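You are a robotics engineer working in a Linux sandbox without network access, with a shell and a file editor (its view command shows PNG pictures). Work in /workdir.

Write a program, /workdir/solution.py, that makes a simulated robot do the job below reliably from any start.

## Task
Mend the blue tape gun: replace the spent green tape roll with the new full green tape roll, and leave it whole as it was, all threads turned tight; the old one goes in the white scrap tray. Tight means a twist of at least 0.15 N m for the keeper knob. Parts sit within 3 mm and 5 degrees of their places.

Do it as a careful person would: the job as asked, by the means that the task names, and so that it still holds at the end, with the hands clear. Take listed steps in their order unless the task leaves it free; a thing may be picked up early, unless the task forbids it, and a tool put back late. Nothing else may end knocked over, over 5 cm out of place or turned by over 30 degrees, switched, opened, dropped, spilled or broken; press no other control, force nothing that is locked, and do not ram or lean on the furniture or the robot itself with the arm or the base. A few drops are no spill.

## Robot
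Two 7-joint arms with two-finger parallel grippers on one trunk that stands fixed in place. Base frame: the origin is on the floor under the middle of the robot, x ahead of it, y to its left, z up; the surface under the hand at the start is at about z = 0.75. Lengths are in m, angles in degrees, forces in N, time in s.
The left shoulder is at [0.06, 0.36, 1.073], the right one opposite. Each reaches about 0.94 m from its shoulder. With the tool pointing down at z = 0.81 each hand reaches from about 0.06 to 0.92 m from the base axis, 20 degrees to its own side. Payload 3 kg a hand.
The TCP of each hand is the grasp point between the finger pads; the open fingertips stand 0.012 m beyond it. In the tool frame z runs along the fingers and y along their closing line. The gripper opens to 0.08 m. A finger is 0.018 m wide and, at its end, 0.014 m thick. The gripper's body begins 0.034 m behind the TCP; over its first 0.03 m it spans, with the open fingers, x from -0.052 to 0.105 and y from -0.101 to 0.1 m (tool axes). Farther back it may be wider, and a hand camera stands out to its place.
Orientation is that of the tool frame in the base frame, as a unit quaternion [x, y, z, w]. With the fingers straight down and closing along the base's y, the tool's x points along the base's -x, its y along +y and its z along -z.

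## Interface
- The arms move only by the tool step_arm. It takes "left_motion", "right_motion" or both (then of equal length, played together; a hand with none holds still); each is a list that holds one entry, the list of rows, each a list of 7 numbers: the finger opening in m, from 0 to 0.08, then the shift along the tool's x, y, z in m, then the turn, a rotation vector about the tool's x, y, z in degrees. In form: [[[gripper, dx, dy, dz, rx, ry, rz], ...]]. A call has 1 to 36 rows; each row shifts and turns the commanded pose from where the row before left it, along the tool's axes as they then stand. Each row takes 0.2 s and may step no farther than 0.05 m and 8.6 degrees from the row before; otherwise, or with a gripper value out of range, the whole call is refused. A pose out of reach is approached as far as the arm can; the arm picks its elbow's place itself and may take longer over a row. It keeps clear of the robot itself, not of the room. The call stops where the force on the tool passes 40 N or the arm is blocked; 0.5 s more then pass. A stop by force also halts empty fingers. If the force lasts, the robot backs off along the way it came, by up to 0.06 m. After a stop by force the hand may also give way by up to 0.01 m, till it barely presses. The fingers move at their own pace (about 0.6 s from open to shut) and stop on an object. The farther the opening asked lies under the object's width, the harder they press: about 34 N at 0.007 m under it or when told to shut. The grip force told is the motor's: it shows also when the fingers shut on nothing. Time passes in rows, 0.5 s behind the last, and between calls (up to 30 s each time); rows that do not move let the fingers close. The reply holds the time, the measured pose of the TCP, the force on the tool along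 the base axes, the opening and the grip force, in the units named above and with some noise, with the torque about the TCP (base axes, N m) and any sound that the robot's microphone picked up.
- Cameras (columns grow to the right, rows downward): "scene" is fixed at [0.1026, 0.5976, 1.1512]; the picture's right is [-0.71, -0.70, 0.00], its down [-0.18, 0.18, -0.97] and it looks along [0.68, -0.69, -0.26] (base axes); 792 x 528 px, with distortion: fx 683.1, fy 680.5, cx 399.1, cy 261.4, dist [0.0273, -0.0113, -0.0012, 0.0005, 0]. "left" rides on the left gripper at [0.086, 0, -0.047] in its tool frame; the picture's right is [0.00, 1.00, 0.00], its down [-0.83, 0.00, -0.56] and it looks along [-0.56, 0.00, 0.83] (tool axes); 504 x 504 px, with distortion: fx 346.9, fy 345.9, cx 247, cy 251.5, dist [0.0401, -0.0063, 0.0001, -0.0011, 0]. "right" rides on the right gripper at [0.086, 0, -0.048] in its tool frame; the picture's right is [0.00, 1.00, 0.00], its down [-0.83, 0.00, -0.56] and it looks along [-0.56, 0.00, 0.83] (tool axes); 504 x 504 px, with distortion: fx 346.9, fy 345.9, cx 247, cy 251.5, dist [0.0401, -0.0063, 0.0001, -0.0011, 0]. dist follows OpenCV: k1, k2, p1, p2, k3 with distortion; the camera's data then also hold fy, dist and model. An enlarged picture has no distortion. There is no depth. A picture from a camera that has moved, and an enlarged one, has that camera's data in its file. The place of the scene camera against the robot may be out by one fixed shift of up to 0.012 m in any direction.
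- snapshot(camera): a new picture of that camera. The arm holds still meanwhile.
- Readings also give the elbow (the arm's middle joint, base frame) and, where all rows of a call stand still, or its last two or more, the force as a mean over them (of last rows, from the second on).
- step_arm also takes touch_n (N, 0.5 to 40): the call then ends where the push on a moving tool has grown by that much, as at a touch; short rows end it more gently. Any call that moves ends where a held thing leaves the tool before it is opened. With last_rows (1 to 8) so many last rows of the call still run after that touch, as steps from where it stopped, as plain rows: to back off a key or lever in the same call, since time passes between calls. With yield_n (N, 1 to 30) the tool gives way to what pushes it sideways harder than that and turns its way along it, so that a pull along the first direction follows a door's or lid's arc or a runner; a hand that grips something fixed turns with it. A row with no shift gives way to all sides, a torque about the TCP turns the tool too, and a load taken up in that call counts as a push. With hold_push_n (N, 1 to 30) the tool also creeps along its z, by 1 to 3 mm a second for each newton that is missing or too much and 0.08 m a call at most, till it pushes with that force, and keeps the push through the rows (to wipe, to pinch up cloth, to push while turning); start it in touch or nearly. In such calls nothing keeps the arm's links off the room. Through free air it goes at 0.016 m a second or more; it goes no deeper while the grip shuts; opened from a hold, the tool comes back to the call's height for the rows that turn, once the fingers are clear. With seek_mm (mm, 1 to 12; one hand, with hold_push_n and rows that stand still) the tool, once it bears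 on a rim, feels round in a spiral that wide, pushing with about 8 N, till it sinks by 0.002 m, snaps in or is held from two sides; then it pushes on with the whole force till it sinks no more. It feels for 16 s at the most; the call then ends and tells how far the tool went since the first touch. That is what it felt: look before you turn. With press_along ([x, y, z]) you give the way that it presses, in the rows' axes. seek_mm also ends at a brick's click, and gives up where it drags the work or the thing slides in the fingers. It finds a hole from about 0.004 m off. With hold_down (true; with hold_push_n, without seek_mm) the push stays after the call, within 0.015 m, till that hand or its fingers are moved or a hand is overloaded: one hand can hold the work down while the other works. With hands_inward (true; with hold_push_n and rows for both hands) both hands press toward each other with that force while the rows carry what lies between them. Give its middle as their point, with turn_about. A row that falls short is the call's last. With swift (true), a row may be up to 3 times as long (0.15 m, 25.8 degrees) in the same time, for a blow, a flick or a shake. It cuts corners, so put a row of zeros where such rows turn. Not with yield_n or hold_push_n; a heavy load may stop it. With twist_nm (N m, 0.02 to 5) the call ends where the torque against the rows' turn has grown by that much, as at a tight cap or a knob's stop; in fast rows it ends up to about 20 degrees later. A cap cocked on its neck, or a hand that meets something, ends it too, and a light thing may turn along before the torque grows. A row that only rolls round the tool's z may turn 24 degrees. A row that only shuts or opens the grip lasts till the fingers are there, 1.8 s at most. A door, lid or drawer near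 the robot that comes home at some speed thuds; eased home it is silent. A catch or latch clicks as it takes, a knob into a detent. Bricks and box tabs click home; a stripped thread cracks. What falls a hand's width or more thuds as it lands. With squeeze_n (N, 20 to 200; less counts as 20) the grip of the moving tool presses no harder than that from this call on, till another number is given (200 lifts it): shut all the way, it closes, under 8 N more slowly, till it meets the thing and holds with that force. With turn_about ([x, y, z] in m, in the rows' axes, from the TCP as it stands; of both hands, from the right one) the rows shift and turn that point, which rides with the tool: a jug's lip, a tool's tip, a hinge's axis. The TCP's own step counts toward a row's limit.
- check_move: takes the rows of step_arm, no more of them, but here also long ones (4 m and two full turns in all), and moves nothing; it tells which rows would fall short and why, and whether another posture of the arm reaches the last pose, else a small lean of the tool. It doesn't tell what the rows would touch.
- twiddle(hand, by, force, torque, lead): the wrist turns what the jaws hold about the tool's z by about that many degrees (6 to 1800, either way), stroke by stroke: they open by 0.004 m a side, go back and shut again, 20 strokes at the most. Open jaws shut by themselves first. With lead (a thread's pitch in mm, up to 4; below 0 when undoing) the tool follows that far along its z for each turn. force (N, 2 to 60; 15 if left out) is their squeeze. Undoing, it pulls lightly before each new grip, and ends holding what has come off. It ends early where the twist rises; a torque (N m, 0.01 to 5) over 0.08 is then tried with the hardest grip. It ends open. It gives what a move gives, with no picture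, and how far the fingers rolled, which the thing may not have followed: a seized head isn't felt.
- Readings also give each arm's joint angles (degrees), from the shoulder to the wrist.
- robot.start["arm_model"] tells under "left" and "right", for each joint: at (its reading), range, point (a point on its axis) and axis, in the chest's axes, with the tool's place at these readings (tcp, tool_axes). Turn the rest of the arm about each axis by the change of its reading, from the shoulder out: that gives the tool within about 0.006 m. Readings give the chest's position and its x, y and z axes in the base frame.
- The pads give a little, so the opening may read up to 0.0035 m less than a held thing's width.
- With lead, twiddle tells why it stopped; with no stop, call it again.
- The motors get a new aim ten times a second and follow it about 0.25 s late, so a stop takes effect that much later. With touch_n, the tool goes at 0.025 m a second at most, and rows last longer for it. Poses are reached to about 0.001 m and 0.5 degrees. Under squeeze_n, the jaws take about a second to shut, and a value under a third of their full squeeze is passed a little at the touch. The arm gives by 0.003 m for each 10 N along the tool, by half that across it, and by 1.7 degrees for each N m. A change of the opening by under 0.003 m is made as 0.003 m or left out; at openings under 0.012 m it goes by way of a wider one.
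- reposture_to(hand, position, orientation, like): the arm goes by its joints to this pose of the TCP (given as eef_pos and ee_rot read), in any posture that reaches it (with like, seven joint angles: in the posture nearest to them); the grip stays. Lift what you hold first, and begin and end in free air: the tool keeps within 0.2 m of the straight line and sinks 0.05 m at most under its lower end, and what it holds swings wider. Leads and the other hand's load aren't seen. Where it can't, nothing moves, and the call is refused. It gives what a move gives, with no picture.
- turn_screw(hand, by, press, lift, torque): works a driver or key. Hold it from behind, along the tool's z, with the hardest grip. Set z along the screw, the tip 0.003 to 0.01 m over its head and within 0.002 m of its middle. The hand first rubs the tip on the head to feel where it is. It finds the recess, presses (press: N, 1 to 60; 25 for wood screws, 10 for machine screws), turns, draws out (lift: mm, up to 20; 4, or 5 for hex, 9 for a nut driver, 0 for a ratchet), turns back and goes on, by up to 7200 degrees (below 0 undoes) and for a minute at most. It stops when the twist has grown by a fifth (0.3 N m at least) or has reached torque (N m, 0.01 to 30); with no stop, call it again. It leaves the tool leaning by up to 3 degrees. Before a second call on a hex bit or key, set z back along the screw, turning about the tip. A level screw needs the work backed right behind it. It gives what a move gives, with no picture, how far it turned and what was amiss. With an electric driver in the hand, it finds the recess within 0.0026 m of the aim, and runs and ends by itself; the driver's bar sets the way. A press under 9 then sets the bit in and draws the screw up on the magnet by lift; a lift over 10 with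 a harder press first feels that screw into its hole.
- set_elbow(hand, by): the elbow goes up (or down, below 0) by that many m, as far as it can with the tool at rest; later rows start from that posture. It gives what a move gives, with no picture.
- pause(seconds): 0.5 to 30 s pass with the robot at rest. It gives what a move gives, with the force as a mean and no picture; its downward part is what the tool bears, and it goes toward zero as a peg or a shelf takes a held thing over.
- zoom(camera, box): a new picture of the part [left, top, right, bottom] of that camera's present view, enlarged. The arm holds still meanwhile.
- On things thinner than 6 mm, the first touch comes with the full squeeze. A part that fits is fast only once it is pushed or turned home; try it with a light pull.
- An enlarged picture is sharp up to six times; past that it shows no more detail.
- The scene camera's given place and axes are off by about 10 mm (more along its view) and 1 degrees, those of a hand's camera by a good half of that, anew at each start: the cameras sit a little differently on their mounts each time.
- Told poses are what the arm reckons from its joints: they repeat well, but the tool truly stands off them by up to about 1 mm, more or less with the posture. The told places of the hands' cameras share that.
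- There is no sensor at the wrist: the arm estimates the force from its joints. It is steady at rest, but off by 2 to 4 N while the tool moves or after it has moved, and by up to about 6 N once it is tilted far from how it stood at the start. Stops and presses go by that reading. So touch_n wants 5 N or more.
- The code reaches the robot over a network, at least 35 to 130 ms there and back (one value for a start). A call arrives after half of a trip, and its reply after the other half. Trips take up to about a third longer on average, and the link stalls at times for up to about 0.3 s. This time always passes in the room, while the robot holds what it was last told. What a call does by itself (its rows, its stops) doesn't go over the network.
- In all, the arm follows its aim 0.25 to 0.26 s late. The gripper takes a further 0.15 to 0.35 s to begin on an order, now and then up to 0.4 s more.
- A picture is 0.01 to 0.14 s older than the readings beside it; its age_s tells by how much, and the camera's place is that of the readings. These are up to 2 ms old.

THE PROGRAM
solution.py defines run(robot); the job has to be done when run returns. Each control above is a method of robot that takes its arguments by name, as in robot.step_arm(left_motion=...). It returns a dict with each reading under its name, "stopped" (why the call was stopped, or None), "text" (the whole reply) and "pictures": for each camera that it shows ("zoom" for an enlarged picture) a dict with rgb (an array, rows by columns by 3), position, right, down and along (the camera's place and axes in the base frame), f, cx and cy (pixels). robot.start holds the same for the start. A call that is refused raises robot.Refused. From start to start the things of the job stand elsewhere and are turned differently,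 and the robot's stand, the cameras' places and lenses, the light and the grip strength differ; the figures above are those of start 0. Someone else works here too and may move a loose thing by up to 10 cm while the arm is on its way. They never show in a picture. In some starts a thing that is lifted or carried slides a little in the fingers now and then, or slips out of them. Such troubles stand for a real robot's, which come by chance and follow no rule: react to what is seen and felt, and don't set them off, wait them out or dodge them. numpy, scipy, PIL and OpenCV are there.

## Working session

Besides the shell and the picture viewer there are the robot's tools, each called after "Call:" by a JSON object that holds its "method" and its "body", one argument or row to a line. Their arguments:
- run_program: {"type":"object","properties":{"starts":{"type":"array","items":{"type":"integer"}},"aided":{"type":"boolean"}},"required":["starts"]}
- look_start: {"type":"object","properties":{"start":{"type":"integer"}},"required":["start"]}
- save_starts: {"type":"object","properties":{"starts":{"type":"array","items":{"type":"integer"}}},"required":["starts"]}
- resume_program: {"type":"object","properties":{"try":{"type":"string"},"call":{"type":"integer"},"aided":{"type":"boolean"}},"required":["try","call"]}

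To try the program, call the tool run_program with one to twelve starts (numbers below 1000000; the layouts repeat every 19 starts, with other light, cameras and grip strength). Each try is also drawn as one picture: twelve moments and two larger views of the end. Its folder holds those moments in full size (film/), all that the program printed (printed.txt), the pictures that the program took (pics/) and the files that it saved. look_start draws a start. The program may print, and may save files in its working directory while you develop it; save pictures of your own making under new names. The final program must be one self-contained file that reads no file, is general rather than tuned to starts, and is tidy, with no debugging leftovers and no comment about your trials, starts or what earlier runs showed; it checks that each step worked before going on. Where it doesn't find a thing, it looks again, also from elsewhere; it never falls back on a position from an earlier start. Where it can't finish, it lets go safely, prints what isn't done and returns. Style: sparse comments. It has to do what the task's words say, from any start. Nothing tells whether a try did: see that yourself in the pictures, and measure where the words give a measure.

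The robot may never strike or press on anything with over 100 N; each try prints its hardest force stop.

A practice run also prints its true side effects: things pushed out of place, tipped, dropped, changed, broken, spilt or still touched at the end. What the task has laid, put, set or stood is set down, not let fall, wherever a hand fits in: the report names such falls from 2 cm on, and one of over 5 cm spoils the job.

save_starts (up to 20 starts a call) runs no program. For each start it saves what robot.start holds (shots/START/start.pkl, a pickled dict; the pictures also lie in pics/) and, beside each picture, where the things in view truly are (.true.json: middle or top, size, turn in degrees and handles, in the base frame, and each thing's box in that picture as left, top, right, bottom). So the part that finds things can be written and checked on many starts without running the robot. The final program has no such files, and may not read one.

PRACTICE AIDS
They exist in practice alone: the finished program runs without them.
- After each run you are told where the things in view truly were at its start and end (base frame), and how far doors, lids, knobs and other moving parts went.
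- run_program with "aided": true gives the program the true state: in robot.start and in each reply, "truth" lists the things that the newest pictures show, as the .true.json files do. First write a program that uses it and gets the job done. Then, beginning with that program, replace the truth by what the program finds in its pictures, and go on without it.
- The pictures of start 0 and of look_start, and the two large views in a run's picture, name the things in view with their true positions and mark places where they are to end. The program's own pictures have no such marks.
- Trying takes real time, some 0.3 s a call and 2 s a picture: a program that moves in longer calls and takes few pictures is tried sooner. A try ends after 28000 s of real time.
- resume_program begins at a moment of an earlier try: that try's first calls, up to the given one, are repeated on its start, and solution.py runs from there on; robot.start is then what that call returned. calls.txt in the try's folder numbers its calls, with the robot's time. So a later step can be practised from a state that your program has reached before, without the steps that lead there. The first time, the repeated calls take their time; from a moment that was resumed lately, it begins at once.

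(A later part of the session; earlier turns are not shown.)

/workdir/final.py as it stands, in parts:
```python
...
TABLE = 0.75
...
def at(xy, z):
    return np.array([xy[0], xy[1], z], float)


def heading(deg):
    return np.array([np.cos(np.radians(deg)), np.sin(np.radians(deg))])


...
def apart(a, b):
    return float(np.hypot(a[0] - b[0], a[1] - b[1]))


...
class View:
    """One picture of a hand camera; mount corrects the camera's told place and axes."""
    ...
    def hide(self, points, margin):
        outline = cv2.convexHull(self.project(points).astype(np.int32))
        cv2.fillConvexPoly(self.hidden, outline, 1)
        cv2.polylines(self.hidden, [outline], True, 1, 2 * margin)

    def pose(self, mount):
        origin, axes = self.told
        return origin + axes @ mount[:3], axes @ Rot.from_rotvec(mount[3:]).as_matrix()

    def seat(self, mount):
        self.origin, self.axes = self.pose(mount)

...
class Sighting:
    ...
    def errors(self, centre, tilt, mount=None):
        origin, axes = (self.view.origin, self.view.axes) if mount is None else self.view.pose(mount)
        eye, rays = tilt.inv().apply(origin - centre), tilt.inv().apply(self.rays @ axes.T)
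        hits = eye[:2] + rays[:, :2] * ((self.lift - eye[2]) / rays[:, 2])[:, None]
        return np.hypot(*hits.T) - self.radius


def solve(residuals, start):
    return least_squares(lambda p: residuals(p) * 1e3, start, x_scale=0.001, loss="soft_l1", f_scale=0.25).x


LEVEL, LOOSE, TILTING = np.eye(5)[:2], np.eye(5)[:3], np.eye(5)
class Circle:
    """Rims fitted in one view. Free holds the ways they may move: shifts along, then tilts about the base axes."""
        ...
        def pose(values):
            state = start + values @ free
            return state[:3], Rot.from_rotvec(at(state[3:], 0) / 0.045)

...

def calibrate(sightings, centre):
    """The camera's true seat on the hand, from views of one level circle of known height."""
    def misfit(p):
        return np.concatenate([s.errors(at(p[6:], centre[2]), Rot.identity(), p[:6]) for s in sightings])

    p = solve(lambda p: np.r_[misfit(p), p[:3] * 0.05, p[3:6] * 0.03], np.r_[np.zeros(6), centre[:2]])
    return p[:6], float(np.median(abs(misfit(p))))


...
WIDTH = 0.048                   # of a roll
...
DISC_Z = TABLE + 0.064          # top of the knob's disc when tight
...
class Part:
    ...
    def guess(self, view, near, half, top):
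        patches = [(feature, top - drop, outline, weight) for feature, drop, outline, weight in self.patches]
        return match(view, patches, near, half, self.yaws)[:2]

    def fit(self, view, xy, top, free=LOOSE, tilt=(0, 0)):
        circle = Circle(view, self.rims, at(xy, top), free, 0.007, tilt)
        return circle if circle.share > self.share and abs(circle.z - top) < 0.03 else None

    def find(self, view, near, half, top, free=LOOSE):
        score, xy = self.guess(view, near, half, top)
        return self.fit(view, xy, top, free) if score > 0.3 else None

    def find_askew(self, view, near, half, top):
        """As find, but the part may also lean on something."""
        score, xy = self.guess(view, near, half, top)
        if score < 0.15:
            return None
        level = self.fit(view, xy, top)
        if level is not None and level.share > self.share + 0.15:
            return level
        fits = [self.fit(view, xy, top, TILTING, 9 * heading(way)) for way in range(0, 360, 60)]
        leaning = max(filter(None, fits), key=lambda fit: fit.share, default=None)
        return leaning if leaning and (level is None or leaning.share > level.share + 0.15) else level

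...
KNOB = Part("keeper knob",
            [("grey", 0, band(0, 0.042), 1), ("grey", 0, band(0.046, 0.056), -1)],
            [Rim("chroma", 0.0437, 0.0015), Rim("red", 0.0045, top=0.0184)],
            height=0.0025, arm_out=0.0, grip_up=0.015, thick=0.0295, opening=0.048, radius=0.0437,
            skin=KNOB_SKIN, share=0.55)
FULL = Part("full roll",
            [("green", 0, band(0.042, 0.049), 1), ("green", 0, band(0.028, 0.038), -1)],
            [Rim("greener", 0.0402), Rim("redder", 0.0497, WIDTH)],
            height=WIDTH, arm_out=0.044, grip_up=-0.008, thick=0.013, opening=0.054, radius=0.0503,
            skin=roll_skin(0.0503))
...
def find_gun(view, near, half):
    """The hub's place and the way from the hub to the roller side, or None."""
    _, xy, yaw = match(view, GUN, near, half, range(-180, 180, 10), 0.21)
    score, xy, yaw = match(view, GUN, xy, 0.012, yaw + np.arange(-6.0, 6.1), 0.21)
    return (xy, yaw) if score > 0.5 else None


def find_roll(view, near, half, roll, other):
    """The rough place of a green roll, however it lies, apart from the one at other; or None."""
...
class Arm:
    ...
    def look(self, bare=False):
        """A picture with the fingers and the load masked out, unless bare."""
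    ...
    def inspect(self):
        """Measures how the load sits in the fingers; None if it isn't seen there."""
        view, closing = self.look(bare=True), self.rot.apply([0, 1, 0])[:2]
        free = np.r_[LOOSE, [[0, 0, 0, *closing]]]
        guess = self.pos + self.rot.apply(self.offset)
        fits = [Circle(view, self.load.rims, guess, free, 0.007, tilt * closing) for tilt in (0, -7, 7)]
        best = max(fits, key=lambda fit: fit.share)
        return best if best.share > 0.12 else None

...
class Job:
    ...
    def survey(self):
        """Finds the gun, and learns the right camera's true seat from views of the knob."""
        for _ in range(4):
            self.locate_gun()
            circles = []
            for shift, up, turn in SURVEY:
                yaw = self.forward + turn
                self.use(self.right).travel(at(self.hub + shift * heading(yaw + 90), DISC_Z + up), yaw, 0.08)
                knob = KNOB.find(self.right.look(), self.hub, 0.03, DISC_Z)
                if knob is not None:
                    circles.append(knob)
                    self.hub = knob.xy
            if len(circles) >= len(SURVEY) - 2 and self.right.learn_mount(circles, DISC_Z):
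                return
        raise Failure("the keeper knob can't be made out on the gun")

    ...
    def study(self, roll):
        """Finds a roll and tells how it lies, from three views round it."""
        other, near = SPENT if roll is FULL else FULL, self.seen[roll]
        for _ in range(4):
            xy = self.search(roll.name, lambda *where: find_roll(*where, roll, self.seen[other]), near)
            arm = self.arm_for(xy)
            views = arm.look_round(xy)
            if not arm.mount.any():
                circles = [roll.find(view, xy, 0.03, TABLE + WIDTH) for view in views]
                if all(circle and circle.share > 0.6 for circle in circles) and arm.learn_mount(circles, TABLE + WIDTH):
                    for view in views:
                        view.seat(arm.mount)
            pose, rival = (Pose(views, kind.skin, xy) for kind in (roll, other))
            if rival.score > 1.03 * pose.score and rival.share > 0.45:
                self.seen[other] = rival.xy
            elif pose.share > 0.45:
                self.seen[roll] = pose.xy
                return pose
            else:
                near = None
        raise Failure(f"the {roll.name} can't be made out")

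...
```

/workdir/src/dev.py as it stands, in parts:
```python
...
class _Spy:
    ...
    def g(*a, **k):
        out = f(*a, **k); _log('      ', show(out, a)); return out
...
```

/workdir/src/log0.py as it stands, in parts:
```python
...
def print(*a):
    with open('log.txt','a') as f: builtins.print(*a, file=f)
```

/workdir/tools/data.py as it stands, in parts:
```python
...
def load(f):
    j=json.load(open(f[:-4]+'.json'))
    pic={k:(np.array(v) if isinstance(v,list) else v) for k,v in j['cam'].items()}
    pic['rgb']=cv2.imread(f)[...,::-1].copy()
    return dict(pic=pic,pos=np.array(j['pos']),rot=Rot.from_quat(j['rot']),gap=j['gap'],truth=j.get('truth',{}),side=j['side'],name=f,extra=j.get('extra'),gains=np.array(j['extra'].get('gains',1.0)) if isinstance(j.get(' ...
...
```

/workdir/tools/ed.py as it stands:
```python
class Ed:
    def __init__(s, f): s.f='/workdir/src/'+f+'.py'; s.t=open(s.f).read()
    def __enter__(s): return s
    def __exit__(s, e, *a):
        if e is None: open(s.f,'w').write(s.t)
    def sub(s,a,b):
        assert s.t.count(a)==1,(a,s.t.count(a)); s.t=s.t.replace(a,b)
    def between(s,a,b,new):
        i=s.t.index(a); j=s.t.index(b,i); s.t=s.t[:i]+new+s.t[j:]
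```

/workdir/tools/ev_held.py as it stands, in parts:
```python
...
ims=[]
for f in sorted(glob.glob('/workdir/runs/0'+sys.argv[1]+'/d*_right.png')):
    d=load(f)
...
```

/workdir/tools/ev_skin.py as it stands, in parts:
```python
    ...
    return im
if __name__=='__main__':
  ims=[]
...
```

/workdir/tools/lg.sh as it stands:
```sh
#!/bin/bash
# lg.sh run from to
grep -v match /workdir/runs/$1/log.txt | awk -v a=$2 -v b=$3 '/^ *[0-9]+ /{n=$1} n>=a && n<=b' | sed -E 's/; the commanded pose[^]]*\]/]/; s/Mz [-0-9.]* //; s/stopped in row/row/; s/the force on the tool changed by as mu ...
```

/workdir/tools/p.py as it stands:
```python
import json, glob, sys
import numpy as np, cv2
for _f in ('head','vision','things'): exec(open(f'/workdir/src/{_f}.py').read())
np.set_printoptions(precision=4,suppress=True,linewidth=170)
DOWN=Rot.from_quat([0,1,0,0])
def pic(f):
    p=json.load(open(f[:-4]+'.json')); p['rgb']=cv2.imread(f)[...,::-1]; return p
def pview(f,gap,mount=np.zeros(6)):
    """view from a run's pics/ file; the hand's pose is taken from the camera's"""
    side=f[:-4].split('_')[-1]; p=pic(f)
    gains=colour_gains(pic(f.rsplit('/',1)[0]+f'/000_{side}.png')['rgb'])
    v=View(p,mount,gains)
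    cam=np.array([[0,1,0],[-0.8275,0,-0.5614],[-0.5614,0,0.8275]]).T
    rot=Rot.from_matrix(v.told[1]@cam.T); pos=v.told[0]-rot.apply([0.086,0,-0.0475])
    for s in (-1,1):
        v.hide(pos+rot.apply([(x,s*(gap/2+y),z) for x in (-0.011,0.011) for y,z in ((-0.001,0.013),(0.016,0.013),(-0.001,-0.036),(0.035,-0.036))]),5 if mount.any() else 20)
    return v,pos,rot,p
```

Call:
{"method": "run_program", "body": {
  "starts": [105,111,109,106,104],
  "aided": true
}}

```text
start 105: the program ran to its end; ended at 577 s after 313 calls; force stops 0; side effects: none; picture: runs/032_start105/film.png
truly, at the start (base frame, m): blue tape gun middle [0.706, -0.043, 0.792], turned -89.0 degrees; full green tape roll middle [0.799, 0.297, 0.774], turned -135.0 degrees; keeper knob middle [0.669, -0.111, 0.822], turned -89.0 degrees; spent green tape roll middle [0.669, -0.111, 0.787], turned -89.0 degrees; white scrap tray top [0.586, -0.293, 0.754], turned -94.0 degrees; ball of used tape middle [0.632, 0.225, 0.762], turned -40.0 degrees; ball of used tape middle [0.552, 0.285, 0.762], turned -90.0 degrees; empty tape core middle [0.588, 0.39, 0.774], turned -50.0 degrees; ball of used tape middle [0.578, 0.135, 0.762], turned 10.0 degrees; white scrap tray middle [0.586, -0.293, 0.767], turned -94.0 degrees; marker pen middle [0.565, 0.02, 0.759], turned -86.0 degrees
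truly, at the end (base frame, m): blue tape gun middle [0.7, -0.047, 0.792], turned -90.0 degrees; full green tape roll middle [0.802, 0.297, 0.774], turned -135.0 degrees; keeper knob middle [0.459, -0.166, 0.76], turned -150.0 degrees; spent green tape roll middle [0.592, -0.291, 0.778], turned -87.0 degrees; white scrap tray top [0.586, -0.293, 0.754], turned -94.0 degrees; empty tape core middle [0.588, 0.39, 0.774], turned -50.0 degrees; ball of used tape middle [0.552, 0.285, 0.762], turned -90.0 degrees; ball of used tape middle [0.632, 0.225, 0.762], turned -40.0 degrees; white scrap tray middle [0.586, -0.293, 0.767], turned -94.0 degrees; ball of used tape middle [0.578, 0.135, 0.762], turned 10.0 degrees; half used brown tape roll middle [0.597, 0.645, 0.774], turned -90.0 degrees
truly, parts that move: tape turns from 0 (shut) to 75 (open) degrees: 0 at the start, 0 to 0 on the way, 0 at the end; tape turns from 0 (shut) to 75 (open) degrees: 0 at the start, 0 to 0 on the way, 0 at the end; tape gun brake nut turns from 0 (shut) to 180 (open) degrees: 0 at the start, 0 to 0 on the way, 0 at the end; tape turns from 0 (shut) to 75 (open) degrees: 0 at the start, 0 to 0 on the way, 0 at the end; tape turns from 0 (shut) to 75 (open) degrees: 0 at the start, 0 to 0 on the way, 0 at the end; tape turns from 0 (shut) to 75 (open) degrees: 0 at the start, 0 to 0 on the way, 0 at the end; tape turns from 0 (shut) to 75 (open) degrees: 0 at the start, 0 to 0 on the way, 0 at the end; tape turns from 0 (shut) to 75 (open) degrees: 0 at the start, 0 to 0 on the way, 0 at the end
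Stopped: the full roll can't be stood up. Not done: put the full roll on the hub; screw the keeper knob on tight.

start 111: the program ran to its end; ended at 631 s after 197 calls; force stops 0; side effects: none; picture: runs/032_start111/film.png
truly, at the start (base frame, m): blue tape gun middle [0.651, -0.186, 0.792], turned -85.0 degrees; full green tape roll middle [0.774, 0.111, 0.774], turned -158.0 degrees; keeper knob middle [0.62, -0.257, 0.822], turned -85.0 degrees; spent green tape roll middle [0.62, -0.257, 0.787], turned -85.0 degrees; white scrap tray top [0.542, -0.458, 0.754], turned -73.0 degrees; ball of used tape middle [0.528, 0.035, 0.762], turned 10.0 degrees; ball of used tape middle [0.502, 0.185, 0.762], turned -90.0 degrees; white scrap tray middle [0.542, -0.458, 0.767], turned -73.0 degrees; ball of used tape middle [0.582, 0.125, 0.762], turned -40.0 degrees; marker pen middle [0.515, -0.08, 0.759], turned -86.0 degrees; empty tape core middle [0.538, 0.29, 0.774], turned -50.0 degrees
truly, at the end (base frame, m): blue tape gun middle [0.644, -0.192, 0.792], turned -87.0 degrees; full green tape roll middle [0.611, -0.261, 0.787], turned 178.0 degrees; keeper knob middle [0.61, -0.261, 0.822], turned -175.0 degrees; spent green tape roll middle [0.549, -0.46, 0.778], turned -86.0 degrees; white scrap tray top [0.542, -0.458, 0.754], turned -73.0 degrees; empty tape core middle [0.538, 0.29, 0.774], turned -50.0 degrees; white scrap tray middle [0.542, -0.458, 0.767], turned -73.0 degrees; ball of used tape middle [0.502, 0.185, 0.762], turned -90.0 degrees; ball of used tape middle [0.582, 0.125, 0.762], turned -40.0 degrees
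truly, parts that move: tape turns from 0 (shut) to 75 (open) degrees: 0 at the start, 0 to 0 on the way, 0 at the end; tape turns from 0 (shut) to 75 (open) degrees: 0 at the start, 0 to 0 on the way, 0 at the end; tape turns from 0 (shut) to 75 (open) degrees: 0 at the start, 0 to 0 on the way, 0 at the end; tape turns from 0 (shut) to 75 (open) degrees: 0 at the start, 0 to 0 on the way, 0 at the end; tape turns from 0 (shut) to 75 (open) degrees: 0 at the start, 0 to 0 on the way, 0 at the end; tape turns from 0 (shut) to 75 (open) degrees: 0 at the start, 0 to 0 on the way, 0 at the end; tape turns from 0 (shut) to 75 (open) degrees: 0 at the start, 0 to 0 on the way, 0 at the end; tape gun brake nut turns from 0 (shut) to 180 (open) degrees: 0 at the start, 0 to 0 on the way, 0 at the end

start 109: the program ran to its end; ended at 698 s after 225 calls; force stops 0; side effects: none; picture: runs/032_start109/film.png
truly, at the start (base frame, m): blue tape gun middle [0.658, -0.141, 0.792], turned -90.0 degrees; full green tape roll middle [0.738, 0.228, 0.774], turned 136.0 degrees; keeper knob middle [0.619, -0.209, 0.822], turned -90.0 degrees; spent green tape roll middle [0.619, -0.209, 0.787], turned -90.0 degrees; white scrap tray top [0.568, -0.386, 0.754], turned -100.0 degrees; ball of used tape middle [0.528, 0.085, 0.762], turned 10.0 degrees; ball of used tape middle [0.582, 0.175, 0.762], turned -40.0 degrees; white scrap tray middle [0.568, -0.386, 0.767], turned -100.0 degrees; ball of used tape middle [0.502, 0.235, 0.762], turned -90.0 degrees; marker pen middle [0.515, -0.03, 0.759], turned -86.0 degrees; empty tape core middle [0.538, 0.34, 0.774], turned -50.0 degrees
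truly, at the end (base frame, m): blue tape gun middle [0.65, -0.145, 0.792], turned -94.0 degrees; full green tape roll middle [0.608, -0.209, 0.787], turned 100.0 degrees; keeper knob middle [0.608, -0.21, 0.822], turned -160.0 degrees; spent green tape roll middle [0.576, -0.384, 0.778], turned -88.0 degrees; empty tape core middle [0.538, 0.34, 0.774], turned -50.0 degrees; ball of used tape middle [0.502, 0.235, 0.762], turned -90.0 degrees; white scrap tray middle [0.568, -0.386, 0.767], turned -100.0 degrees; half used brown tape roll middle [0.547, 0.595, 0.774], turned -90.0 degrees; ball of used tape middle [0.582, 0.175, 0.762], turned -40.0 degrees; ball of used tape middle [0.528, 0.085, 0.762], turned 10.0 degrees
truly, parts that move: tape turns from 0 (shut) to 75 (open) degrees: 0 at the start, 0 to 0 on the way, 0 at the end; tape turns from 0 (shut) to 75 (open) degrees: 0 at the start, 0 to 0 on the way, 0 at the end; tape turns from 0 (shut) to 75 (open) degrees: 0 at the start, 0 to 0 on the way, 0 at the end; tape turns from 0 (shut) to 75 (open) degrees: 0 at the start, 0 to 0 on the way, 0 at the end; tape turns from 0 (shut) to 75 (open) degrees: 0 at the start, 0 to 0 on the way, 0 at the end; tape turns from 0 (shut) to 75 (open) degrees: 0 at the start, 0 to 0 on the way, 0 at the end; tape turns from 0 (shut) to 75 (open) degrees: 0 at the start, 0 to 0 on the way, 0 at the end; tape turns from 0 (shut) to 75 (open) degrees: 0 at the start, 0 to 0 on the way, 0 at the end

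start 106: the program ran to its end; ended at 712 s after 256 calls; force stops 0; side effects: none; picture: runs/032_start106/film.png
truly, at the start (base frame, m): blue tape gun middle [0.747, -0.094, 0.792], turned -91.0 degrees; full green tape roll middle [0.827, 0.178, 0.774], turned -16.0 degrees; keeper knob middle [0.708, -0.161, 0.822], turned -91.0 degrees; spent green tape roll middle [0.708, -0.161, 0.787], turned -91.0 degrees; white scrap tray top [0.726, -0.384, 0.754], turned -89.0 degrees; white scrap tray middle [0.726, -0.384, 0.767], turned -89.0 degrees; ball of used tape middle [0.628, 0.085, 0.762], turned 10.0 degrees; marker pen middle [0.615, -0.03, 0.759], turned -86.0 degrees; ball of used tape middle [0.602, 0.235, 0.762], turned -90.0 degrees; ball of used tape middle [0.682, 0.175, 0.762], turned -40.0 degrees
truly, at the end (base frame, m): blue tape gun middle [0.745, -0.099, 0.792], turned -92.0 degrees; full green tape roll middle [0.705, -0.164, 0.787], turned -38.0 degrees; keeper knob middle [0.705, -0.165, 0.822], turned -173.0 degrees; spent green tape roll middle [0.728, -0.383, 0.778], turned -88.0 degrees; white scrap tray top [0.726, -0.384, 0.754], turned -89.0 degrees; empty tape core middle [0.638, 0.34, 0.774], turned -50.0 degrees; ball of used tape middle [0.602, 0.235, 0.762], turned -90.0 degrees; ball of used tape middle [0.682, 0.175, 0.762], turned -40.0 degrees; white scrap tray middle [0.726, -0.384, 0.767], turned -89.0 degrees; ball of used tape middle [0.628, 0.085, 0.762], turned 10.0 degrees
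truly, parts that move: tape turns from 0 (shut) to 75 (open) degrees: 0 at the start, 0 to 0 on the way, 0 at the end; tape turns from 0 (shut) to 75 (open) degrees: 0 at the start, 0 to 0 on the way, 0 at the end; tape turns from 0 (shut) to 75 (open) degrees: 0 at the start, 0 to 0 on the way, 0 at the end; tape gun brake nut turns from 0 (shut) to 180 (open) degrees: 0 at the start, 0 to 0 on the way, 0 at the end; tape turns from 0 (shut) to 75 (open) degrees: 0 at the start, 0 to 0 on the way, 0 at the end; tape turns from 0 (shut) to 75 (open) degrees: 0 at the start, 0 to 0 on the way, 0 at the end; tape turns from 0 (shut) to 75 (open) degrees: 0 at the start, 0 to 0 on the way, 0 at the end; tape turns from 0 (shut) to 75 (open) degrees: 0 at the start, 0 to 0 on the way, 0 at the end

start 104: the program ran to its end; ended at 668 s after 228 calls; force stops 0; side effects: none; picture: runs/032_start104/film.png
truly, at the start (base frame, m): blue tape gun middle [0.8, -0.116, 0.792], turned -94.0 degrees; full green tape roll middle [0.857, 0.193, 0.774], turned -118.0 degrees; keeper knob middle [0.758, -0.181, 0.822], turned -94.0 degrees; spent green tape roll middle [0.758, -0.181, 0.787], turned -94.0 degrees; white scrap tray top [0.731, -0.406, 0.754], turned -83.0 degrees; white scrap tray middle [0.731, -0.406, 0.767], turned -83.0 degrees; marker pen middle [0.665, -0.03, 0.759], turned -86.0 degrees; ball of used tape middle [0.678, 0.085, 0.762], turned 10.0 degrees
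truly, at the end (base frame, m): blue tape gun middle [0.8, -0.121, 0.792], turned -96.0 degrees; full green tape roll middle [0.754, -0.184, 0.787], turned -153.0 degrees; keeper knob middle [0.755, -0.184, 0.822], turned -150.0 degrees; spent green tape roll middle [0.736, -0.41, 0.778], turned -97.0 degrees; white scrap tray top [0.732, -0.406, 0.754], turned -83.0 degrees; empty tape core middle [0.688, 0.34, 0.774], turned -50.0 degrees; ball of used tape middle [0.652, 0.235, 0.762], turned -90.0 degrees; white scrap tray middle [0.732, -0.406, 0.767], turned -83.0 degrees; ball of used tape middle [0.732, 0.175, 0.762], turned -40.0 degrees
truly, parts that move: tape turns from 0 (shut) to 75 (open) degrees: 0 at the start, 0 to 0 on the way, 0 at the end; tape turns from 0 (shut) to 75 (open) degrees: 0 at the start, 0 to 0 on the way, 0 at the end; tape turns from 0 (shut) to 75 (open) degrees: 0 at the start, 0 to 0 on the way, 0 at the end; tape turns from 0 (shut) to 75 (open) degrees: 0 at the start, 0 to 0 on the way, 0 at the end; tape gun brake nut turns from 0 (shut) to 180 (open) degrees: 0 at the start, 0 to 0 on the way, 0 at the end; tape turns from 0 (shut) to 75 (open) degrees: 0 at the start, 0 to 0 on the way, 0 at the end; tape turns from 0 (shut) to 75 (open) degrees: 0 at the start, 0 to 0 on the way, 0 at the end; tape turns from 0 (shut) to 75 (open) degrees: 0 at the start, 0 to 0 on the way, 0 at the end
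```

```bash
cd /workdir && tools/lg.sh 032_start105 90 125 210
```

```text
 90 l step t=310.0 [0.6597 0.2683 0.9999] F [ 0.9 -0.2 -0.3] gap 0.0799 0.1 J5,14,4,111,-1,55,10 [stand_up/study/search]
 91 look left [stand_up/study/search] B[.7 -.047 .792]0@-90 F[.799 .297 .774]0 K[.459 -.166 .76]0@-150 S[.592 -.291 .778]0 W[.586 -.293 .767]0
 pose 1 0.0503 [0.7914 0.2976 0.7761] slant 7 way 38 share 0.82 score 0.115
 92 l step t=311.3 [0.7321 0.3036 0.9498] F [-0.3 0.4 1.8] gap 0.0799 0.0 J2,29,3,96,-2,55,1 [stand_up/study]
 93 look left [stand_up/study] B[.7 -.047 .792]0@-90 F[.799 .297 .774]0 K[.459 -.166 .76]0@-150 S[.592 -.291 .778]0 W[.586 -.293 .767]0
 94 l step t=314.2 [0.771 0.3552 0.9491] F [-0.3 -0.4 0.7] gap 0.0799 0.2 J-10,36,13,85,-8,60,-65 [stand_up/study]
 95 look left [stand_up/study] B[.7 -.047 .792]0@-90 F[.799 .297 .774]0 K[.459 -.166 .76]0@-150 S[.592 -.291 .778]0 W[.586 -.293 .767]0
 96 l step t=318.7 [0.7615 0.246 0.9498] F [ 0.6 0.1 -0.1] gap 0.0799 0.1 J15,36,-8,85,5,60,66 [stand_up/study]
 97 look left [stand_up/study] B[.7 -.047 .792]0@-90 F[.799 .297 .774]0 K[.459 -.166 .76]0@-150 S[.592 -.291 .778]0 W[.586 -.293 .767]0
 circle greener [0.8062 0.2979 0.7818] share 0.97 slant 0.0
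 circle greener [0.8025 0.2901 0.7831] share 0.97 slant 0.0
 circle greener [0.8018 0.3045 0.783 ] share 0.93 slant 0.0
 calibrate (array([-0.0903, 0.0238, -0.0003, -0.0103, 0.3481, -0.5207]), 0.00022744513741928749)
 pose 3 0.0503 [0.7977 0.302 0.7772] slant 3 way 2 share 0.95 score 0.568
 pose 3 0.0413 [0.7902 0.3003 0.7773] slant 11 way 5 share 0.92 score 0.294
 98 l step t=325.3 [0.7536 0.3053 0.8994] F [-0.9 0.4 0.4] gap 0.0541 0.0 J-10,38,18,91,-14,53,-82 [stand_up/pick]
 99 look left [stand_up/pick] B[.7 -.047 .792]0@-90 F[.799 .297 .774]0 K[.459 -.166 .76]0@-150 S[.592 -.291 .778]0 W[.586 -.293 .767]0
 circle greener [0.7579 0.3164 0.7983] share 0.97 slant 0.0
100 l step t=326.3 [0.7129 0.3198 0.8992] F [-0.3 0.2 0.3] gap 0.0541 0.0 J-13,31,18,103,-12,48,-82 [stand_up/pick]
101 look left [stand_up/pick] B[.7 -.047 .792]0@-90 F[.799 .297 .774]0 K[.459 -.166 .76]0@-150 S[.592 -.291 .778]0 W[.586 -.293 .767]0
 circle greener [0.7583 0.3427 0.7985] share 0.96 slant 0.0
102 l step t=327.3 [0.714 0.3435 0.8996] F [ 0. -0.6 0.1] gap 0.0541 0.2 J-14,31,18,103,-12,48,-83 [stand_up/pick]
103 look left [stand_up/pick] B[.7 -.047 .792]0@-90 F[.799 .297 .774]0 K[.459 -.166 .76]0@-150 S[.592 -.291 .778]0 W[.586 -.293 .767]0
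 circle greener [0.7732 0.3471 0.7978] share 0.99 slant 0.0
104 l step t=328.3 [0.7285 0.3484 0.8852] F [0. 0.8 1.7] gap 0.0541 0.2 J-14,35,17,99,-13,48,-83 [stand_up/pick]
105 l step t=329.3 [0.7288 0.3489 0.8296] F [-0.7 -0.5 0.8] gap 0.0541 0.0 J-13,40,15,99,-14,43,-82 [stand_up/pick]
106 look left [stand_up/pick] B[.7 -.047 .792]0@-90 F[.799 .297 .774]0 K[.459 -.166 .76]0@-150 S[.592 -.291 .778]0 W[.586 -.293 .767]0
 circle greener [0.7797 0.3382 0.798 ] share 0.37 slant 0.0
 circle greener [0.7797 0.3382 0.798 ] share 0.37 slant 0.2
 circle greener [0.7796 0.3383 0.7981] share 0.38 slant 0.2
 circle greener [0.7797 0.3383 0.7981] share 0.38 slant 0.1
 circle greener [0.7797 0.3382 0.798 ] share 0.38 slant 0.1
 circle greener [0.7798 0.337 0.7942] share 0.20 slant 7.4
 circle greener [0.7785 0.3348 0.7962] share 0.19 slant 5.6
107 l step t=331.1 [0.7354 0.3401 0.8994] F [-0.5 0.9 -0.1] gap 0.0541 0.0 J-13,34,17,97,-12,51,-82 [stand_up/pick]
108 look left [stand_up/pick] B[.7 -.047 .792]0@-90 F[.799 .297 .774]0 K[.459 -.166 .76]0@-150 S[.592 -.291 .778]0 W[.586 -.293 .767]0
 circle greener [0.776 0.3323 0.7993] share 0.91 slant 0.0
109 l step t=332.4 [0.7319 0.3345 0.8301] F [-0.9 0.1 1. ] gap 0.0541 0.0 J-12,41,15,98,-15,44,-80 [stand_up/pick]
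110 look left [stand_up/pick] B[.7 -.047 .792]0@-90 F[.799 .297 .774]0 K[.459 -.166 .76]0@-150 S[.592 -.291 .778]0 W[.586 -.293 .767]0
 circle greener [0.7718 0.3329 0.7993] share 0.39 slant 0.0
 circle greener [0.7718 0.3329 0.7993] share 0.39 slant 0.1
 circle greener [0.773 0.3324 0.7977] share 0.33 slant 0.7
 circle greener [0.7808 0.3282 0.786 ] share 0.33 slant 6.3
 circle greener [0.7718 0.333 0.7994] share 0.27 slant 0.4
 circle greener [0.7714 0.3329 0.7947] share 0.18 slant 8.3
 circle greener [0.7718 0.3287 0.794 ] share 0.19 slant 9.8
111 l step t=333.8 [0.7277 0.3339 0.8294] F [ 0.1 0.3 -0.2] gap 0.0541 0.2 J-12,40,16,99,-15,43,-80 [stand_up/pick]
112 look left [stand_up/pick] B[.7 -.047 .792]0@-90 F[.799 .297 .774]0 K[.459 -.166 .76]0@-150 S[.592 -.291 .778]0 W[.586 -.293 .767]0
 circle greener [0.7703 0.3362 0.7985] share 0.38 slant 0.0
 circle greener [0.7704 0.3363 0.7985] share 0.38 slant 0.2
 circle greener [0.7704 0.3363 0.7985] share 0.37 slant 0.2
 circle greener [0.7704 0.3363 0.7985] share 0.38 slant 0.2
 circle greener [0.7704 0.3363 0.7985] share 0.38 slant 0.2
 circle greener [0.7697 0.3343 0.7938] share 0.16 slant 8.1
 circle greener [0.771 0.3325 0.7927] share 0.19 slant 9.2
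113 l step t=335.2 [0.7261 0.3377 0.8296] F [ 0. -0.4 0.2] gap 0.0541 0.0 J-12,40,16,99,-14,43,-81 [stand_up/pick]
114 look left [stand_up/pick] B[.7 -.047 .792]0@-90 F[.799 .297 .774]0 K[.459 -.166 .76]0@-150 S[.592 -.291 .778]0 W[.586 -.293 .767]0
 circle greener [0.7724 0.3376 0.7982] share 0.37 slant 0.0
 circle greener [0.7725 0.3376 0.7982] share 0.37 slant 0.0
 circle greener [0.7727 0.3375 0.7979] share 0.34 slant 0.3
 circle greener [0.7725 0.3376 0.7982] share 0.37 slant 0.1
 circle greener [0.7724 0.3377 0.7983] share 0.23 slant 0.4
 circle greener [0.7722 0.3364 0.7936] share 0.16 slant 8.0
 circle greener [0.7738 0.3331 0.792 ] share 0.19 slant 10.1
115 l step t=336.6 [0.7274 0.339 0.8292] F [-0.3 0.3 0.6] gap 0.0541 0.0 J-12,40,16,99,-14,43,-81 [stand_up/pick]
116 l step t=338.3 [0.7276 0.3392 0.8103] F [0.9 1.3 2.1] gap 0.0541 0.0 J-12,42,15,98,-15,41,-80 {'touch_n': 6} ["row 4 (left hand): touch] [stand_up/pick]
117 l step t=339.3 [0.7275 0.3397 0.8844] F [ 0.4 -0.4 -0.2] gap 0.0541 0.0 J-13,35,17,99,-13,48,-82 [stand_up/pick]
118 l step t=342.7 [0.7026 0.337 1. ] F [-0.4 1. -0.9] gap 0.0541 0.0 J-2,20,4,102,-2,58,3 [stand_up/study/search]
119 look left [stand_up/study/search] B[.7 -.047 .792]0@-90 F[.8 .297 .774]0 K[.459 -.166 .76]0@-150 S[.592 -.291 .778]0 W[.586 -.293 .767]0
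 pose 1 0.0503 [0.8143 0.3253 0.7803] slant 4 way 23 share 0.93 score 0.137
120 l step t=344.1 [0.754 0.3278 0.9504] F [0.2 0.3 1.2] gap 0.0799 0.0 J-1,33,4,90,-3,58,1 [stand_up/study]
121 look left [stand_up/study] B[.7 -.047 .792]0@-90 F[.8 .297 .774]0 K[.459 -.166 .76]0@-150 S[.592 -.291 .778]0 W[.586 -.293 .767]0
122 l step t=347.0 [0.7921 0.3805 0.9496] F [0.1 0.3 1.6] gap 0.0799 0.1 J-12,41,14,77,-10,63,-65 [stand_up/study]
123 look left [stand_up/study] B[.7 -.047 .792]0@-90 F[.8 .297 .774]0 K[.459 -.166 .76]0@-150 S[.592 -.291 .778]0 W[.586 -.293 .767]0
124 l step t=351.4 [0.7864 0.2715 0.9502] F [0.1 0.6 1.5] gap 0.0799 0.1 J12,40,-7,78,5,62,66 [stand_up/study]
125 look left [stand_up/study] B[.7 -.047 .792]0@-90 F[.8 .297 .774]0 K[.459 -.166 .76]0@-150 S[.592 -.291 .778]0 W[.586 -.293 .767]0
 pose 3 0.0503 [0.819 0.2945 0.7772] slant 4 way 23 share 0.90 score 0.517
 pose 3 0.0413 [0.8102 0.293 0.7782] slant 12 way 6 share 0.89 score 0.271
```

```bash
cd /workdir && grep -h calibrate runs/032_*/log.txt | cut -c1-130; cat > tools/ev_left.py <<'E'
exec(open('/workdir/tools/p.py').read())
def dview(f,mount=np.zeros(6)):
    j=json.load(open(f[:-4]+'.json')); p=dict(j['cam']); p['rgb']=cv2.imread(f)[...,::-1]
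    v=View(p,mount,np.array(j['extra']['gains'])); pos=np.array(j['pos']); rot=Rot.from_quat(j['rot']); gap=j['gap']
    for s in (-1,1): v.hide(pos+rot.apply([(x,s*(gap/2+y),z) for x in (-0.011,0.011) for y,z in ((-0.001,0.013),(0.016,0.013),(-0.001,-0.036),(0.035,-0.036))]),5 if mount.any() else 20)
    return v,j
def cal(sightings,centre,k):
    def misfit(p): return np.concatenate([s.errors(at(p[6:], centre[2]), Rot.identity(), p[:6]) for s in sightings])
    p = solve(lambda p: np.r_[misfit(p), np.tile(np.r_[p[:3] * 0.05, p[3:6] * 0.03],k)], np.r_[np.zeros(6), centre[:2]])
    return p[:6], float(np.median(abs(misfit(p)))), p[6:]
def truth(j,n): return np.array([t for k,t in j['truth'].items() if k.startswith(n)][0]['centre'])
if __name__=='__main__':
  for run in sorted(glob.glob('/workdir/runs/028_*')+glob.glob('/workdir/runs/032_*')):
    fs=sorted(glob.glob(run+'/d*_left.png')); js=[json.load(open(f[:-4]+'.json')) for f in fs]
    lr=[f for f,j in zip(fs,js) if j['extra']['where'].endswith('study')][:3]
    pk=[f for f,j in zip(fs,js) if j['extra']['where'].endswith('pick') and j['pos'][2]<0.85][:1]
    vs=[dview(f) for f in lr]; t=truth(vs[0][1],'full')
    cs=[FULL.find(v,t[:2],0.03,0.798) for v,_ in vs]
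    if None in cs or not pk: print(run[-12:],'none'); continue
    out=[]
    for k in (1,30,150):
        m,mis,xy=cal([c.sighting for c in cs],at(cs[-1].xy,0.798),k)
        v,j=dview(pk[0],m); t2=truth(j,'full'); c=FULL.find(v,t2[:2],0.02,0.798)
        out.append(f"k{k} t{np.linalg.norm(m[:3])*1e3:.0f} r{np.degrees(np.linalg.norm(m[3:])):.1f} mis{mis*1e3:.2f} e{((c.centre-at(t2,0.798))*1e3).round(1) if c else None}")
    print(run[-12:],' | '.join(out))
  print('right')
  for run in sorted(glob.glob('/workdir/runs/028_*')+glob.glob('/workdir/runs/032_*')):
    fs=sorted(glob.glob(run+'/d*_right.png')); js=[json.load(open(f[:-4]+'.json')) for f in fs]
    sv=[dview(f) for f,j in zip(fs,js) if j['extra']['where']=='survey'][-7:]
    t=truth(sv[-1][1],'keeper'); cs=[c for c in (KNOB.find(v,t[:2],0.03,DISC_Z) for v,_ in sv) if c]
    ms=[cal([c.sighting for c in cs],at(cs[-1].xy,DISC_Z),k) for k in (1,30,150)]
    print(run[-12:],'t%.0f r%.1f'%(np.linalg.norm(ms[0][0][:3])*1e3,np.degrees(np.linalg.norm(ms[0][0][3:]))),' | '.join(f"dt{np.linalg.norm(m[0][:3]-ms[0][0][:3])*1e3:.1f} dr{np.degrees(np.linalg.norm(m[0][3:]-ms[0][0][3:])):.2f} mis{m[1]*1e3:.2f}" for m in ms))
E
python tools/ev_left.py
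```

```text
       calibrate (array([ 0.0032,  0.0064,  0.0065,  0.0063,  0.0042, -0.0081]), 0.00021372622977022804)
       calibrate (array([ 0.0012,  0.0006,  0.0149, -0.0028,  0.0013,  0.0068]), 9.83841109055035e-05)
       calibrate (array([-0.0105, -0.0001,  0.0014, -0.0034,  0.011 ,  0.0016]), 0.00023685508583768614)
       calibrate (array([-0.0903,  0.0238, -0.0003, -0.0103,  0.3481, -0.5207]), 0.00022744513741928749)
       calibrate (array([ 0.0009, -0.0006, -0.015 ,  0.0022, -0.0029, -0.0076]), 0.00019160999287252132)
       calibrate (array([-0.0003, -0.0057, -0.0107, -0.0018, -0.0064, -0.0086]), 0.0002324144552873983)
       calibrate (array([-0.0019, -0.0047,  0.007 , -0.0011, -0.0034, -0.0007]), 0.00017755683089380313)
       calibrate (array([ 0.0003, -0.0012, -0.0075, -0.0073, -0.0019,  0.0066]), 9.731429380502657e-05)
       calibrate (array([ 0.0014, -0.001 ,  0.0014,  0.0047,  0.0019, -0.012 ]), 0.00018215481988059778)
       calibrate (array([ 0.0043,  0.001 ,  0.0024,  0.    , -0.0034, -0.0002]), 0.00014689794919803614)
/028_start19 k1 t5 r0.8 mis0.16 e[-0.5 -0.5 -0.1] | k30 t5 r0.4 mis0.17 e[-0.1 -1.  -0. ] | k150 t5 r0.2 mis0.18 e[-0.4 -1.   0.1]
/028_start20 k1 t7 r0.4 mis0.12 e[ 0.2  1.4 -0.1] | k30 t7 r0.3 mis0.13 e[ 0.2  1.5 -0.1] | k150 t7 r0.3 mis0.14 e[ 0.2  1.6 -0.2]
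/028_start28 k1 t26 r7.2 mis0.22 e[-3.6  4.7  0.1] | k30 t16 r0.4 mis0.25 e[ 1.4 -0.9  0.1] | k150 t16 r0.2 mis0.26 e[ 1.8 -1.2  0.2]
/028_start41 k1 t2 r0.8 mis0.09 e[0.1 1.3 0.3] | k30 t3 r0.3 mis0.09 e[0.5 0.7 0.4] | k150 t3 r0.2 mis0.10 e[0.3 0.7 0.6]
/028_start47 k1 t6 r0.6 mis0.19 e[0.5 0.2 0. ] | k30 t6 r0.5 mis0.19 e[0.4 0.3 0. ] | k150 t7 r0.4 mis0.19 e[0.1 0.5 0.1]
/028_start49 k1 t5 r1.2 mis0.13 e[ 1.2 -1.4  0.5] | k30 t5 r0.6 mis0.13 e[ 0.7 -0.7  0.4] | k150 t4 r0.3 mis0.15 e[ 1.3 -1.   0.2]
032_start104 k1 t15 r0.4 mis0.10 e[ 0.5 -0.7 -0.2] | k30 t15 r0.3 mis0.10 e[ 0.4 -0.5 -0.2] | k150 t15 r0.2 mis0.10 e[ 0.5 -0.5 -0.1]
032_start105 k1 t93 r35.9 mis0.23 eNone | k30 t17 r0.5 mis0.25 e[-0.4  1.   0.1] | k150 t17 r0.3 mis0.29 e[-0.7  0.5  0.4]
032_start106 k1 t12 r0.6 mis0.23 e[ 1.   0.8 -0.6] | k30 t12 r0.5 mis0.23 e[ 0.9  0.6 -0.4] | k150 t12 r0.2 mis0.24 e[ 0.5  0.5 -0.1]
032_start109 k1 t8 r0.6 mis0.10 e[ 0.2  0.2 -0.1] | k30 t8 r0.4 mis0.10 e[-0.1  0.4 -0. ] | k150 t8 r0.3 mis0.11 e[-0.   0.2  0. ]
032_start111 k1 t5 r0.2 mis0.14 e[0.6 0.2 0.3] | k30 t5 r0.1 mis0.14 e[0.4 0.5 0.3] | k150 t4 r0.1 mis0.14 e[0.2 0.6 0.4]
right
/028_start19 t10 r0.4 dt0.0 dr0.00 mis0.18 | dt0.0 dr0.01 mis0.18 | dt0.2 dr0.06 mis0.17
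/028_start20 t4 r0.2 dt0.0 dr0.00 mis0.13 | dt0.0 dr0.00 mis0.13 | dt0.1 dr0.02 mis0.13
/028_start28 t9 r0.4 dt0.0 dr0.00 mis0.17 | dt0.0 dr0.01 mis0.17 | dt0.2 dr0.06 mis0.18
/028_start41 t8 r0.5 dt0.0 dr0.00 mis0.16 | dt0.0 dr0.01 mis0.16 | dt0.1 dr0.07 mis0.16
/028_start47 t4 r0.9 dt0.0 dr0.00 mis0.17 | dt0.0 dr0.01 mis0.17 | dt0.1 dr0.04 mis0.17
/028_start49 t7 r0.4 dt0.0 dr0.00 mis0.21 | dt0.0 dr0.01 mis0.21 | dt0.1 dr0.04 mis0.21
032_start104 t10 r0.6 dt0.0 dr0.00 mis0.21 | dt0.0 dr0.02 mis0.22 | dt0.2 dr0.08 mis0.21
032_start105 t11 r0.7 dt0.0 dr0.00 mis0.24 | dt0.0 dr0.02 mis0.24 | dt0.2 dr0.07 mis0.25
032_start106 t15 r0.5 dt0.0 dr0.00 mis0.19 | dt0.0 dr0.01 mis0.19 | dt0.0 dr0.03 mis0.19
032_start109 t9 r0.2 dt0.0 dr0.00 mis0.18 | dt0.0 dr0.00 mis0.18 | dt0.1 dr0.02 mis0.18
032_start111 t2 r0.7 dt0.0 dr0.00 mis0.18 | dt0.0 dr0.01 mis0.18 | dt0.1 dr0.05 mis0.18
```

```bash
cd /workdir && python - <<'E'
import sys; sys.path.insert(0,'tools')
from ed import Ed
with Ed('vision') as e:
    e.sub("""    p = solve(lambda p: np.r_[misfit(p), p[:3] * 0.05, p[3:6] * 0.03], np.r_[np.zeros(6), centre[:2]])
""","""    def prior(p):
        return np.tile(np.r_[p[:3] * 0.05, p[3:6] * 0.03], 60)

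    p = solve(lambda p: np.r_[misfit(p), prior(p)], np.r_[np.zeros(6), centre[:2]])
""")
with Ed('motion') as e:
    e.sub("""        if misfit < 0.0004:
            self.mount = mount
        return misfit < 0.0004
""","""        if misfit > 0.0004 or np.linalg.norm(mount) > 0.05:
            return False
        self.mount = mount
        return True
""")
E
cat > tools/ev_mount.py <<'E'
__name__='x'
exec(open('/workdir/tools/ev_left.py').read())
def shifted(f,true,err):
    """view whose told place is wrong by err (camera axes), given the true mount"""
    v,j=dview(f); o,a=v.pose(true); v.told=(o-a@err,a); v.seat(np.zeros(6)); return v,j
for run in sorted(glob.glob('/workdir/runs/032_*'))+sorted(glob.glob('/workdir/runs/028_*'))[:2]:
    fs=sorted(glob.glob(run+'/d*_right.png')); js=[json.load(open(f[:-4]+'.json')) for f in fs]
    true=np.array(js[-1]['extra']['mount'])
    sv=[f for f,j in zip(fs,js) if j['extra']['where']=='survey'][-7:]
    out=[]
    for err in ((0.005,0.005,0.025),(-0.005,0.005,-0.025),(0.012,0,0.012),(-0.012,0,-0.012),(0,0.013,0.0)):
        v,j=shifted(fs[0],true,np.array(err)); g=find_gun(v,np.array([0.66,-0.14]),0.3)
        hub=g[0] if g else truth(j,'keeper')[:2]; cs=[]; sc=[]
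        for f in sv:
            v,j=shifted(f,true,np.array(err)); sc.append(KNOB.guess(v,hub,0.03,DISC_Z)[0]); c=KNOB.find(v,hub,0.03,DISC_Z)
            if c: cs.append(c); hub=c.xy
        m,mis=calibrate([c.sighting for c in cs],at(hub,DISC_Z)) if cs else (np.zeros(6),1)
        out.append(f"{'G' if g else '-'} n{len(cs)} min{min(sc):.2f} d{np.linalg.norm(m[:3]-err)*1e3:.1f} mis{mis*1e3:.2f}")
    print(run[-12:],' | '.join(out))
E
python tools/ev_mount.py
```

```text
032_start104 G n7 min0.49 d0.0 mis0.21 | G n5 min0.56 d1.0 mis0.14 | G n7 min0.61 d0.0 mis0.21 | G n7 min0.59 d0.0 mis0.21 | G n7 min0.61 d0.0 mis0.21
032_start105 G n6 min0.49 d0.3 mis0.23 | G n5 min0.54 d0.5 mis0.23 | G n7 min0.61 d0.0 mis0.24 | G n7 min0.57 d0.0 mis0.24 | G n7 min0.61 d0.0 mis0.24
032_start106 G n7 min0.52 d0.0 mis0.19 | G n5 min0.54 d0.5 mis0.18 | G n7 min0.72 d0.0 mis0.19 | G n7 min0.65 d0.0 mis0.19 | G n7 min0.67 d0.0 mis0.19
032_start109 G n6 min0.47 d0.1 mis0.18 | G n2 min0.57 d0.4 mis0.19 | G n7 min0.57 d0.0 mis0.18 | G n7 min0.57 d0.0 mis0.18 | G n7 min0.60 d0.0 mis0.18
032_start111 G n6 min0.49 d0.1 mis0.17 | G n4 min0.54 d1.0 mis0.18 | G n7 min0.66 d0.0 mis0.18 | G n7 min0.63 d0.0 mis0.18 | G n7 min0.66 d0.0 mis0.18
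/028_start19 G n7 min0.51 d0.0 mis0.17 | G n4 min0.54 d1.0 mis0.15 | G n7 min0.67 d0.0 mis0.18 | G n7 min0.63 d0.0 mis0.18 | G n7 min0.65 d0.0 mis0.17
/028_start20 G n7 min0.48 d0.0 mis0.13 | G n4 min0.58 d0.5 mis0.15 | G n7 min0.63 d0.0 mis0.13 | G n7 min0.59 d0.0 mis0.13 | G n7 min0.63 d0.0 mis0.13
```

```bash
cd /workdir && python - <<'E'
import sys; sys.path.insert(0,'tools')
from ed import Ed
with Ed('things') as e:
    e.sub('''    def find_askew(self''','''    def find_uncalibrated(self, view, near, top):
        """As find, but the camera may see the part well above or under its true height."""
        return best_of(self.find(view, near, 0.03, top + error) for error in (0, -0.015, 0.015))

    def find_askew(self''')
    e.sub("""        fits = [self.fit(view, xy, top, TILTING, 9 * heading(way)) for way in range(0, 360, 60)]
        leaning = max(filter(None, fits), key=lambda fit: fit.share, default=None)
""","""        leaning = best_of(self.fit(view, xy, top, TILTING, 9 * heading(way)) for way in range(0, 360, 60))
""")
with Ed('vision') as e:
    e.sub('''def calibrate(sightings''','''def best_of(circles):
    return max(filter(None, circles), key=lambda circle: circle.share, default=None)


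def calibrate(sightings''')
with Ed('motion') as e:
    e.sub("""        fits = [Circle(view, self.load.rims, guess, free, 0.007, tilt * closing) for tilt in (0, -7, 7)]
        best = max(fits, key=lambda fit: fit.share)
""","""        best = best_of(Circle(view, self.load.rims, guess, free, 0.007, tilt * closing) for tilt in (0, -7, 7))
""")
with Ed('job') as e:
    e.sub("knob = KNOB.find(self.right.look(), self.hub, 0.03, DISC_Z)","knob = KNOB.find_uncalibrated(self.right.look(), self.hub, DISC_Z)")
    e.sub("circles = [roll.find(view, xy, 0.03, TABLE + WIDTH) for view in views]","circles = [roll.find_uncalibrated(view, xy, TABLE + WIDTH) for view in views]")
E
cat > tools/ev_mount.py <<'E'
__name__='x'
exec(open('/workdir/tools/ev_left.py').read())
def shifted(f,true,err):
    v,j=dview(f); o,a=v.pose(true); v.told=(o-a@err,a); v.seat(np.zeros(6)); return v,j
ERRS=((0.005,0.005,0.03),(-0.005,0.005,-0.03),(0,0,0),(0.012,0.012,-0.012))
for run in sorted(glob.glob('/workdir/runs/032_*'))+sorted(glob.glob('/workdir/runs/028_*'))[:2]:
    fs=sorted(glob.glob(run+'/d*_right.png')); js=[json.load(open(f[:-4]+'.json')) for f in fs]
    true=np.array(js[-1]['extra']['mount'])
    sv=[f for f,j in zip(fs,js) if j['extra']['where']=='survey'][-7:]
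    out=[]
    for err in ERRS:
        v,j=shifted(fs[0],true,np.array(err)); g=find_gun(v,np.array([0.66,-0.14]),0.3)
        hub=g[0] if g else truth(j,'keeper')[:2]; cs=[]
        for f in sv:
            v,j=shifted(f,true,np.array(err)); c=KNOB.find_uncalibrated(v,hub,DISC_Z)
            if c: cs.append(c); hub=c.xy
        m,mis=calibrate([c.sighting for c in cs],at(hub,DISC_Z)) if cs else (np.zeros(6),1)
        out.append(f"{'G' if g else '-'} n{len(cs)} d{np.linalg.norm(m[:3]-err)*1e3:.1f} mis{mis*1e3:.2f}")
    print(run[-12:],' | '.join(out))
    fs=sorted(glob.glob(run+'/d*_left.png')); js=[json.load(open(f[:-4]+'.json')) for f in fs]
    lr=[f for f,j in zip(fs,js) if j['extra']['where'].endswith('study')][:3]
    first=fs[fs.index(lr[0])-1]
    t=truth(js[fs.index(lr[0])],'full')
    true,_=calibrate([FULL.find_uncalibrated(dview(f)[0],t[:2],0.798).sighting for f in lr],at(t,0.798))
    out=[]
    for err in ERRS:
        xy=find_roll(shifted(first,true,np.array(err))[0],t[:2]+0.03,0.16,FULL,np.zeros(2))
        cs=[FULL.find_uncalibrated(shifted(f,true,np.array(err))[0],xy,0.798) for f in lr]
        if None in cs: out.append('none'); continue
        m,mis=calibrate([c.sighting for c in cs],at(xy,0.798))
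        out.append(f"xy{apart(xy,t)*1e3:.0f} sh{min(c.share for c in cs):.2f} d{np.linalg.norm(m[:3]-err)*1e3:.1f} mis{mis*1e3:.2f}")
    print('        left',' | '.join(out))
E
python tools/ev_mount.py
```

```text
032_start104 G n7 d0.0 mis0.21 | G n7 d0.0 mis0.21 | G n7 d0.0 mis0.21 | G n7 d0.0 mis0.21
        left xy22 sh0.91 d0.5 mis0.10 | xy9 sh0.91 d0.3 mis0.10 | xy1 sh0.91 d0.2 mis0.10 | xy19 sh0.91 d0.7 mis0.10
032_start105 G n7 d0.0 mis0.24 | G n7 d0.0 mis0.24 | G n7 d0.0 mis0.24 | G n7 d0.0 mis0.24
        left xy24 sh0.93 d0.6 mis0.25 | xy13 sh0.93 d1.1 mis0.25 | xy5 sh0.93 d0.5 mis0.25 | xy23 sh0.93 d0.9 mis0.26
032_start106 G n7 d0.0 mis0.19 | G n7 d0.0 mis0.19 | G n7 d0.0 mis0.19 | G n7 d0.0 mis0.19
        left xy23 sh0.90 d0.4 mis0.23 | xy13 sh0.90 d1.1 mis0.23 | xy4 sh0.90 d0.5 mis0.23 | xy17 sh0.90 d0.6 mis0.23
032_start109 G n7 d0.0 mis0.18 | G n7 d0.0 mis0.18 | G n7 d0.0 mis0.18 | G n7 d0.0 mis0.18
        left none | none | none | none
032_start111 G n7 d0.0 mis0.18 | G n7 d0.0 mis0.18 | G n7 d0.0 mis0.18 | G n7 d0.0 mis0.18
        left none | none | none | none
/028_start19 G n7 d0.0 mis0.18 | G n7 d0.0 mis0.17 | G n7 d0.0 mis0.17 | G n7 d0.0 mis0.17
        left xy23 sh0.95 d0.2 mis0.17 | xy12 sh0.94 d0.8 mis0.17 | xy3 sh0.95 d0.4 mis0.17 | xy24 sh0.96 d0.3 mis0.18
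/028_start20 G n7 d0.0 mis0.13 | G n7 d0.0 mis0.13 | G n7 d0.0 mis0.13 | G n7 d0.0 mis0.13
        left xy24 sh0.91 d0.3 mis0.12 | xy17 sh0.92 d0.3 mis0.12 | xy4 sh0.91 d0.1 mis0.12 | xy25 sh0.91 d0.5 mis0.13
```

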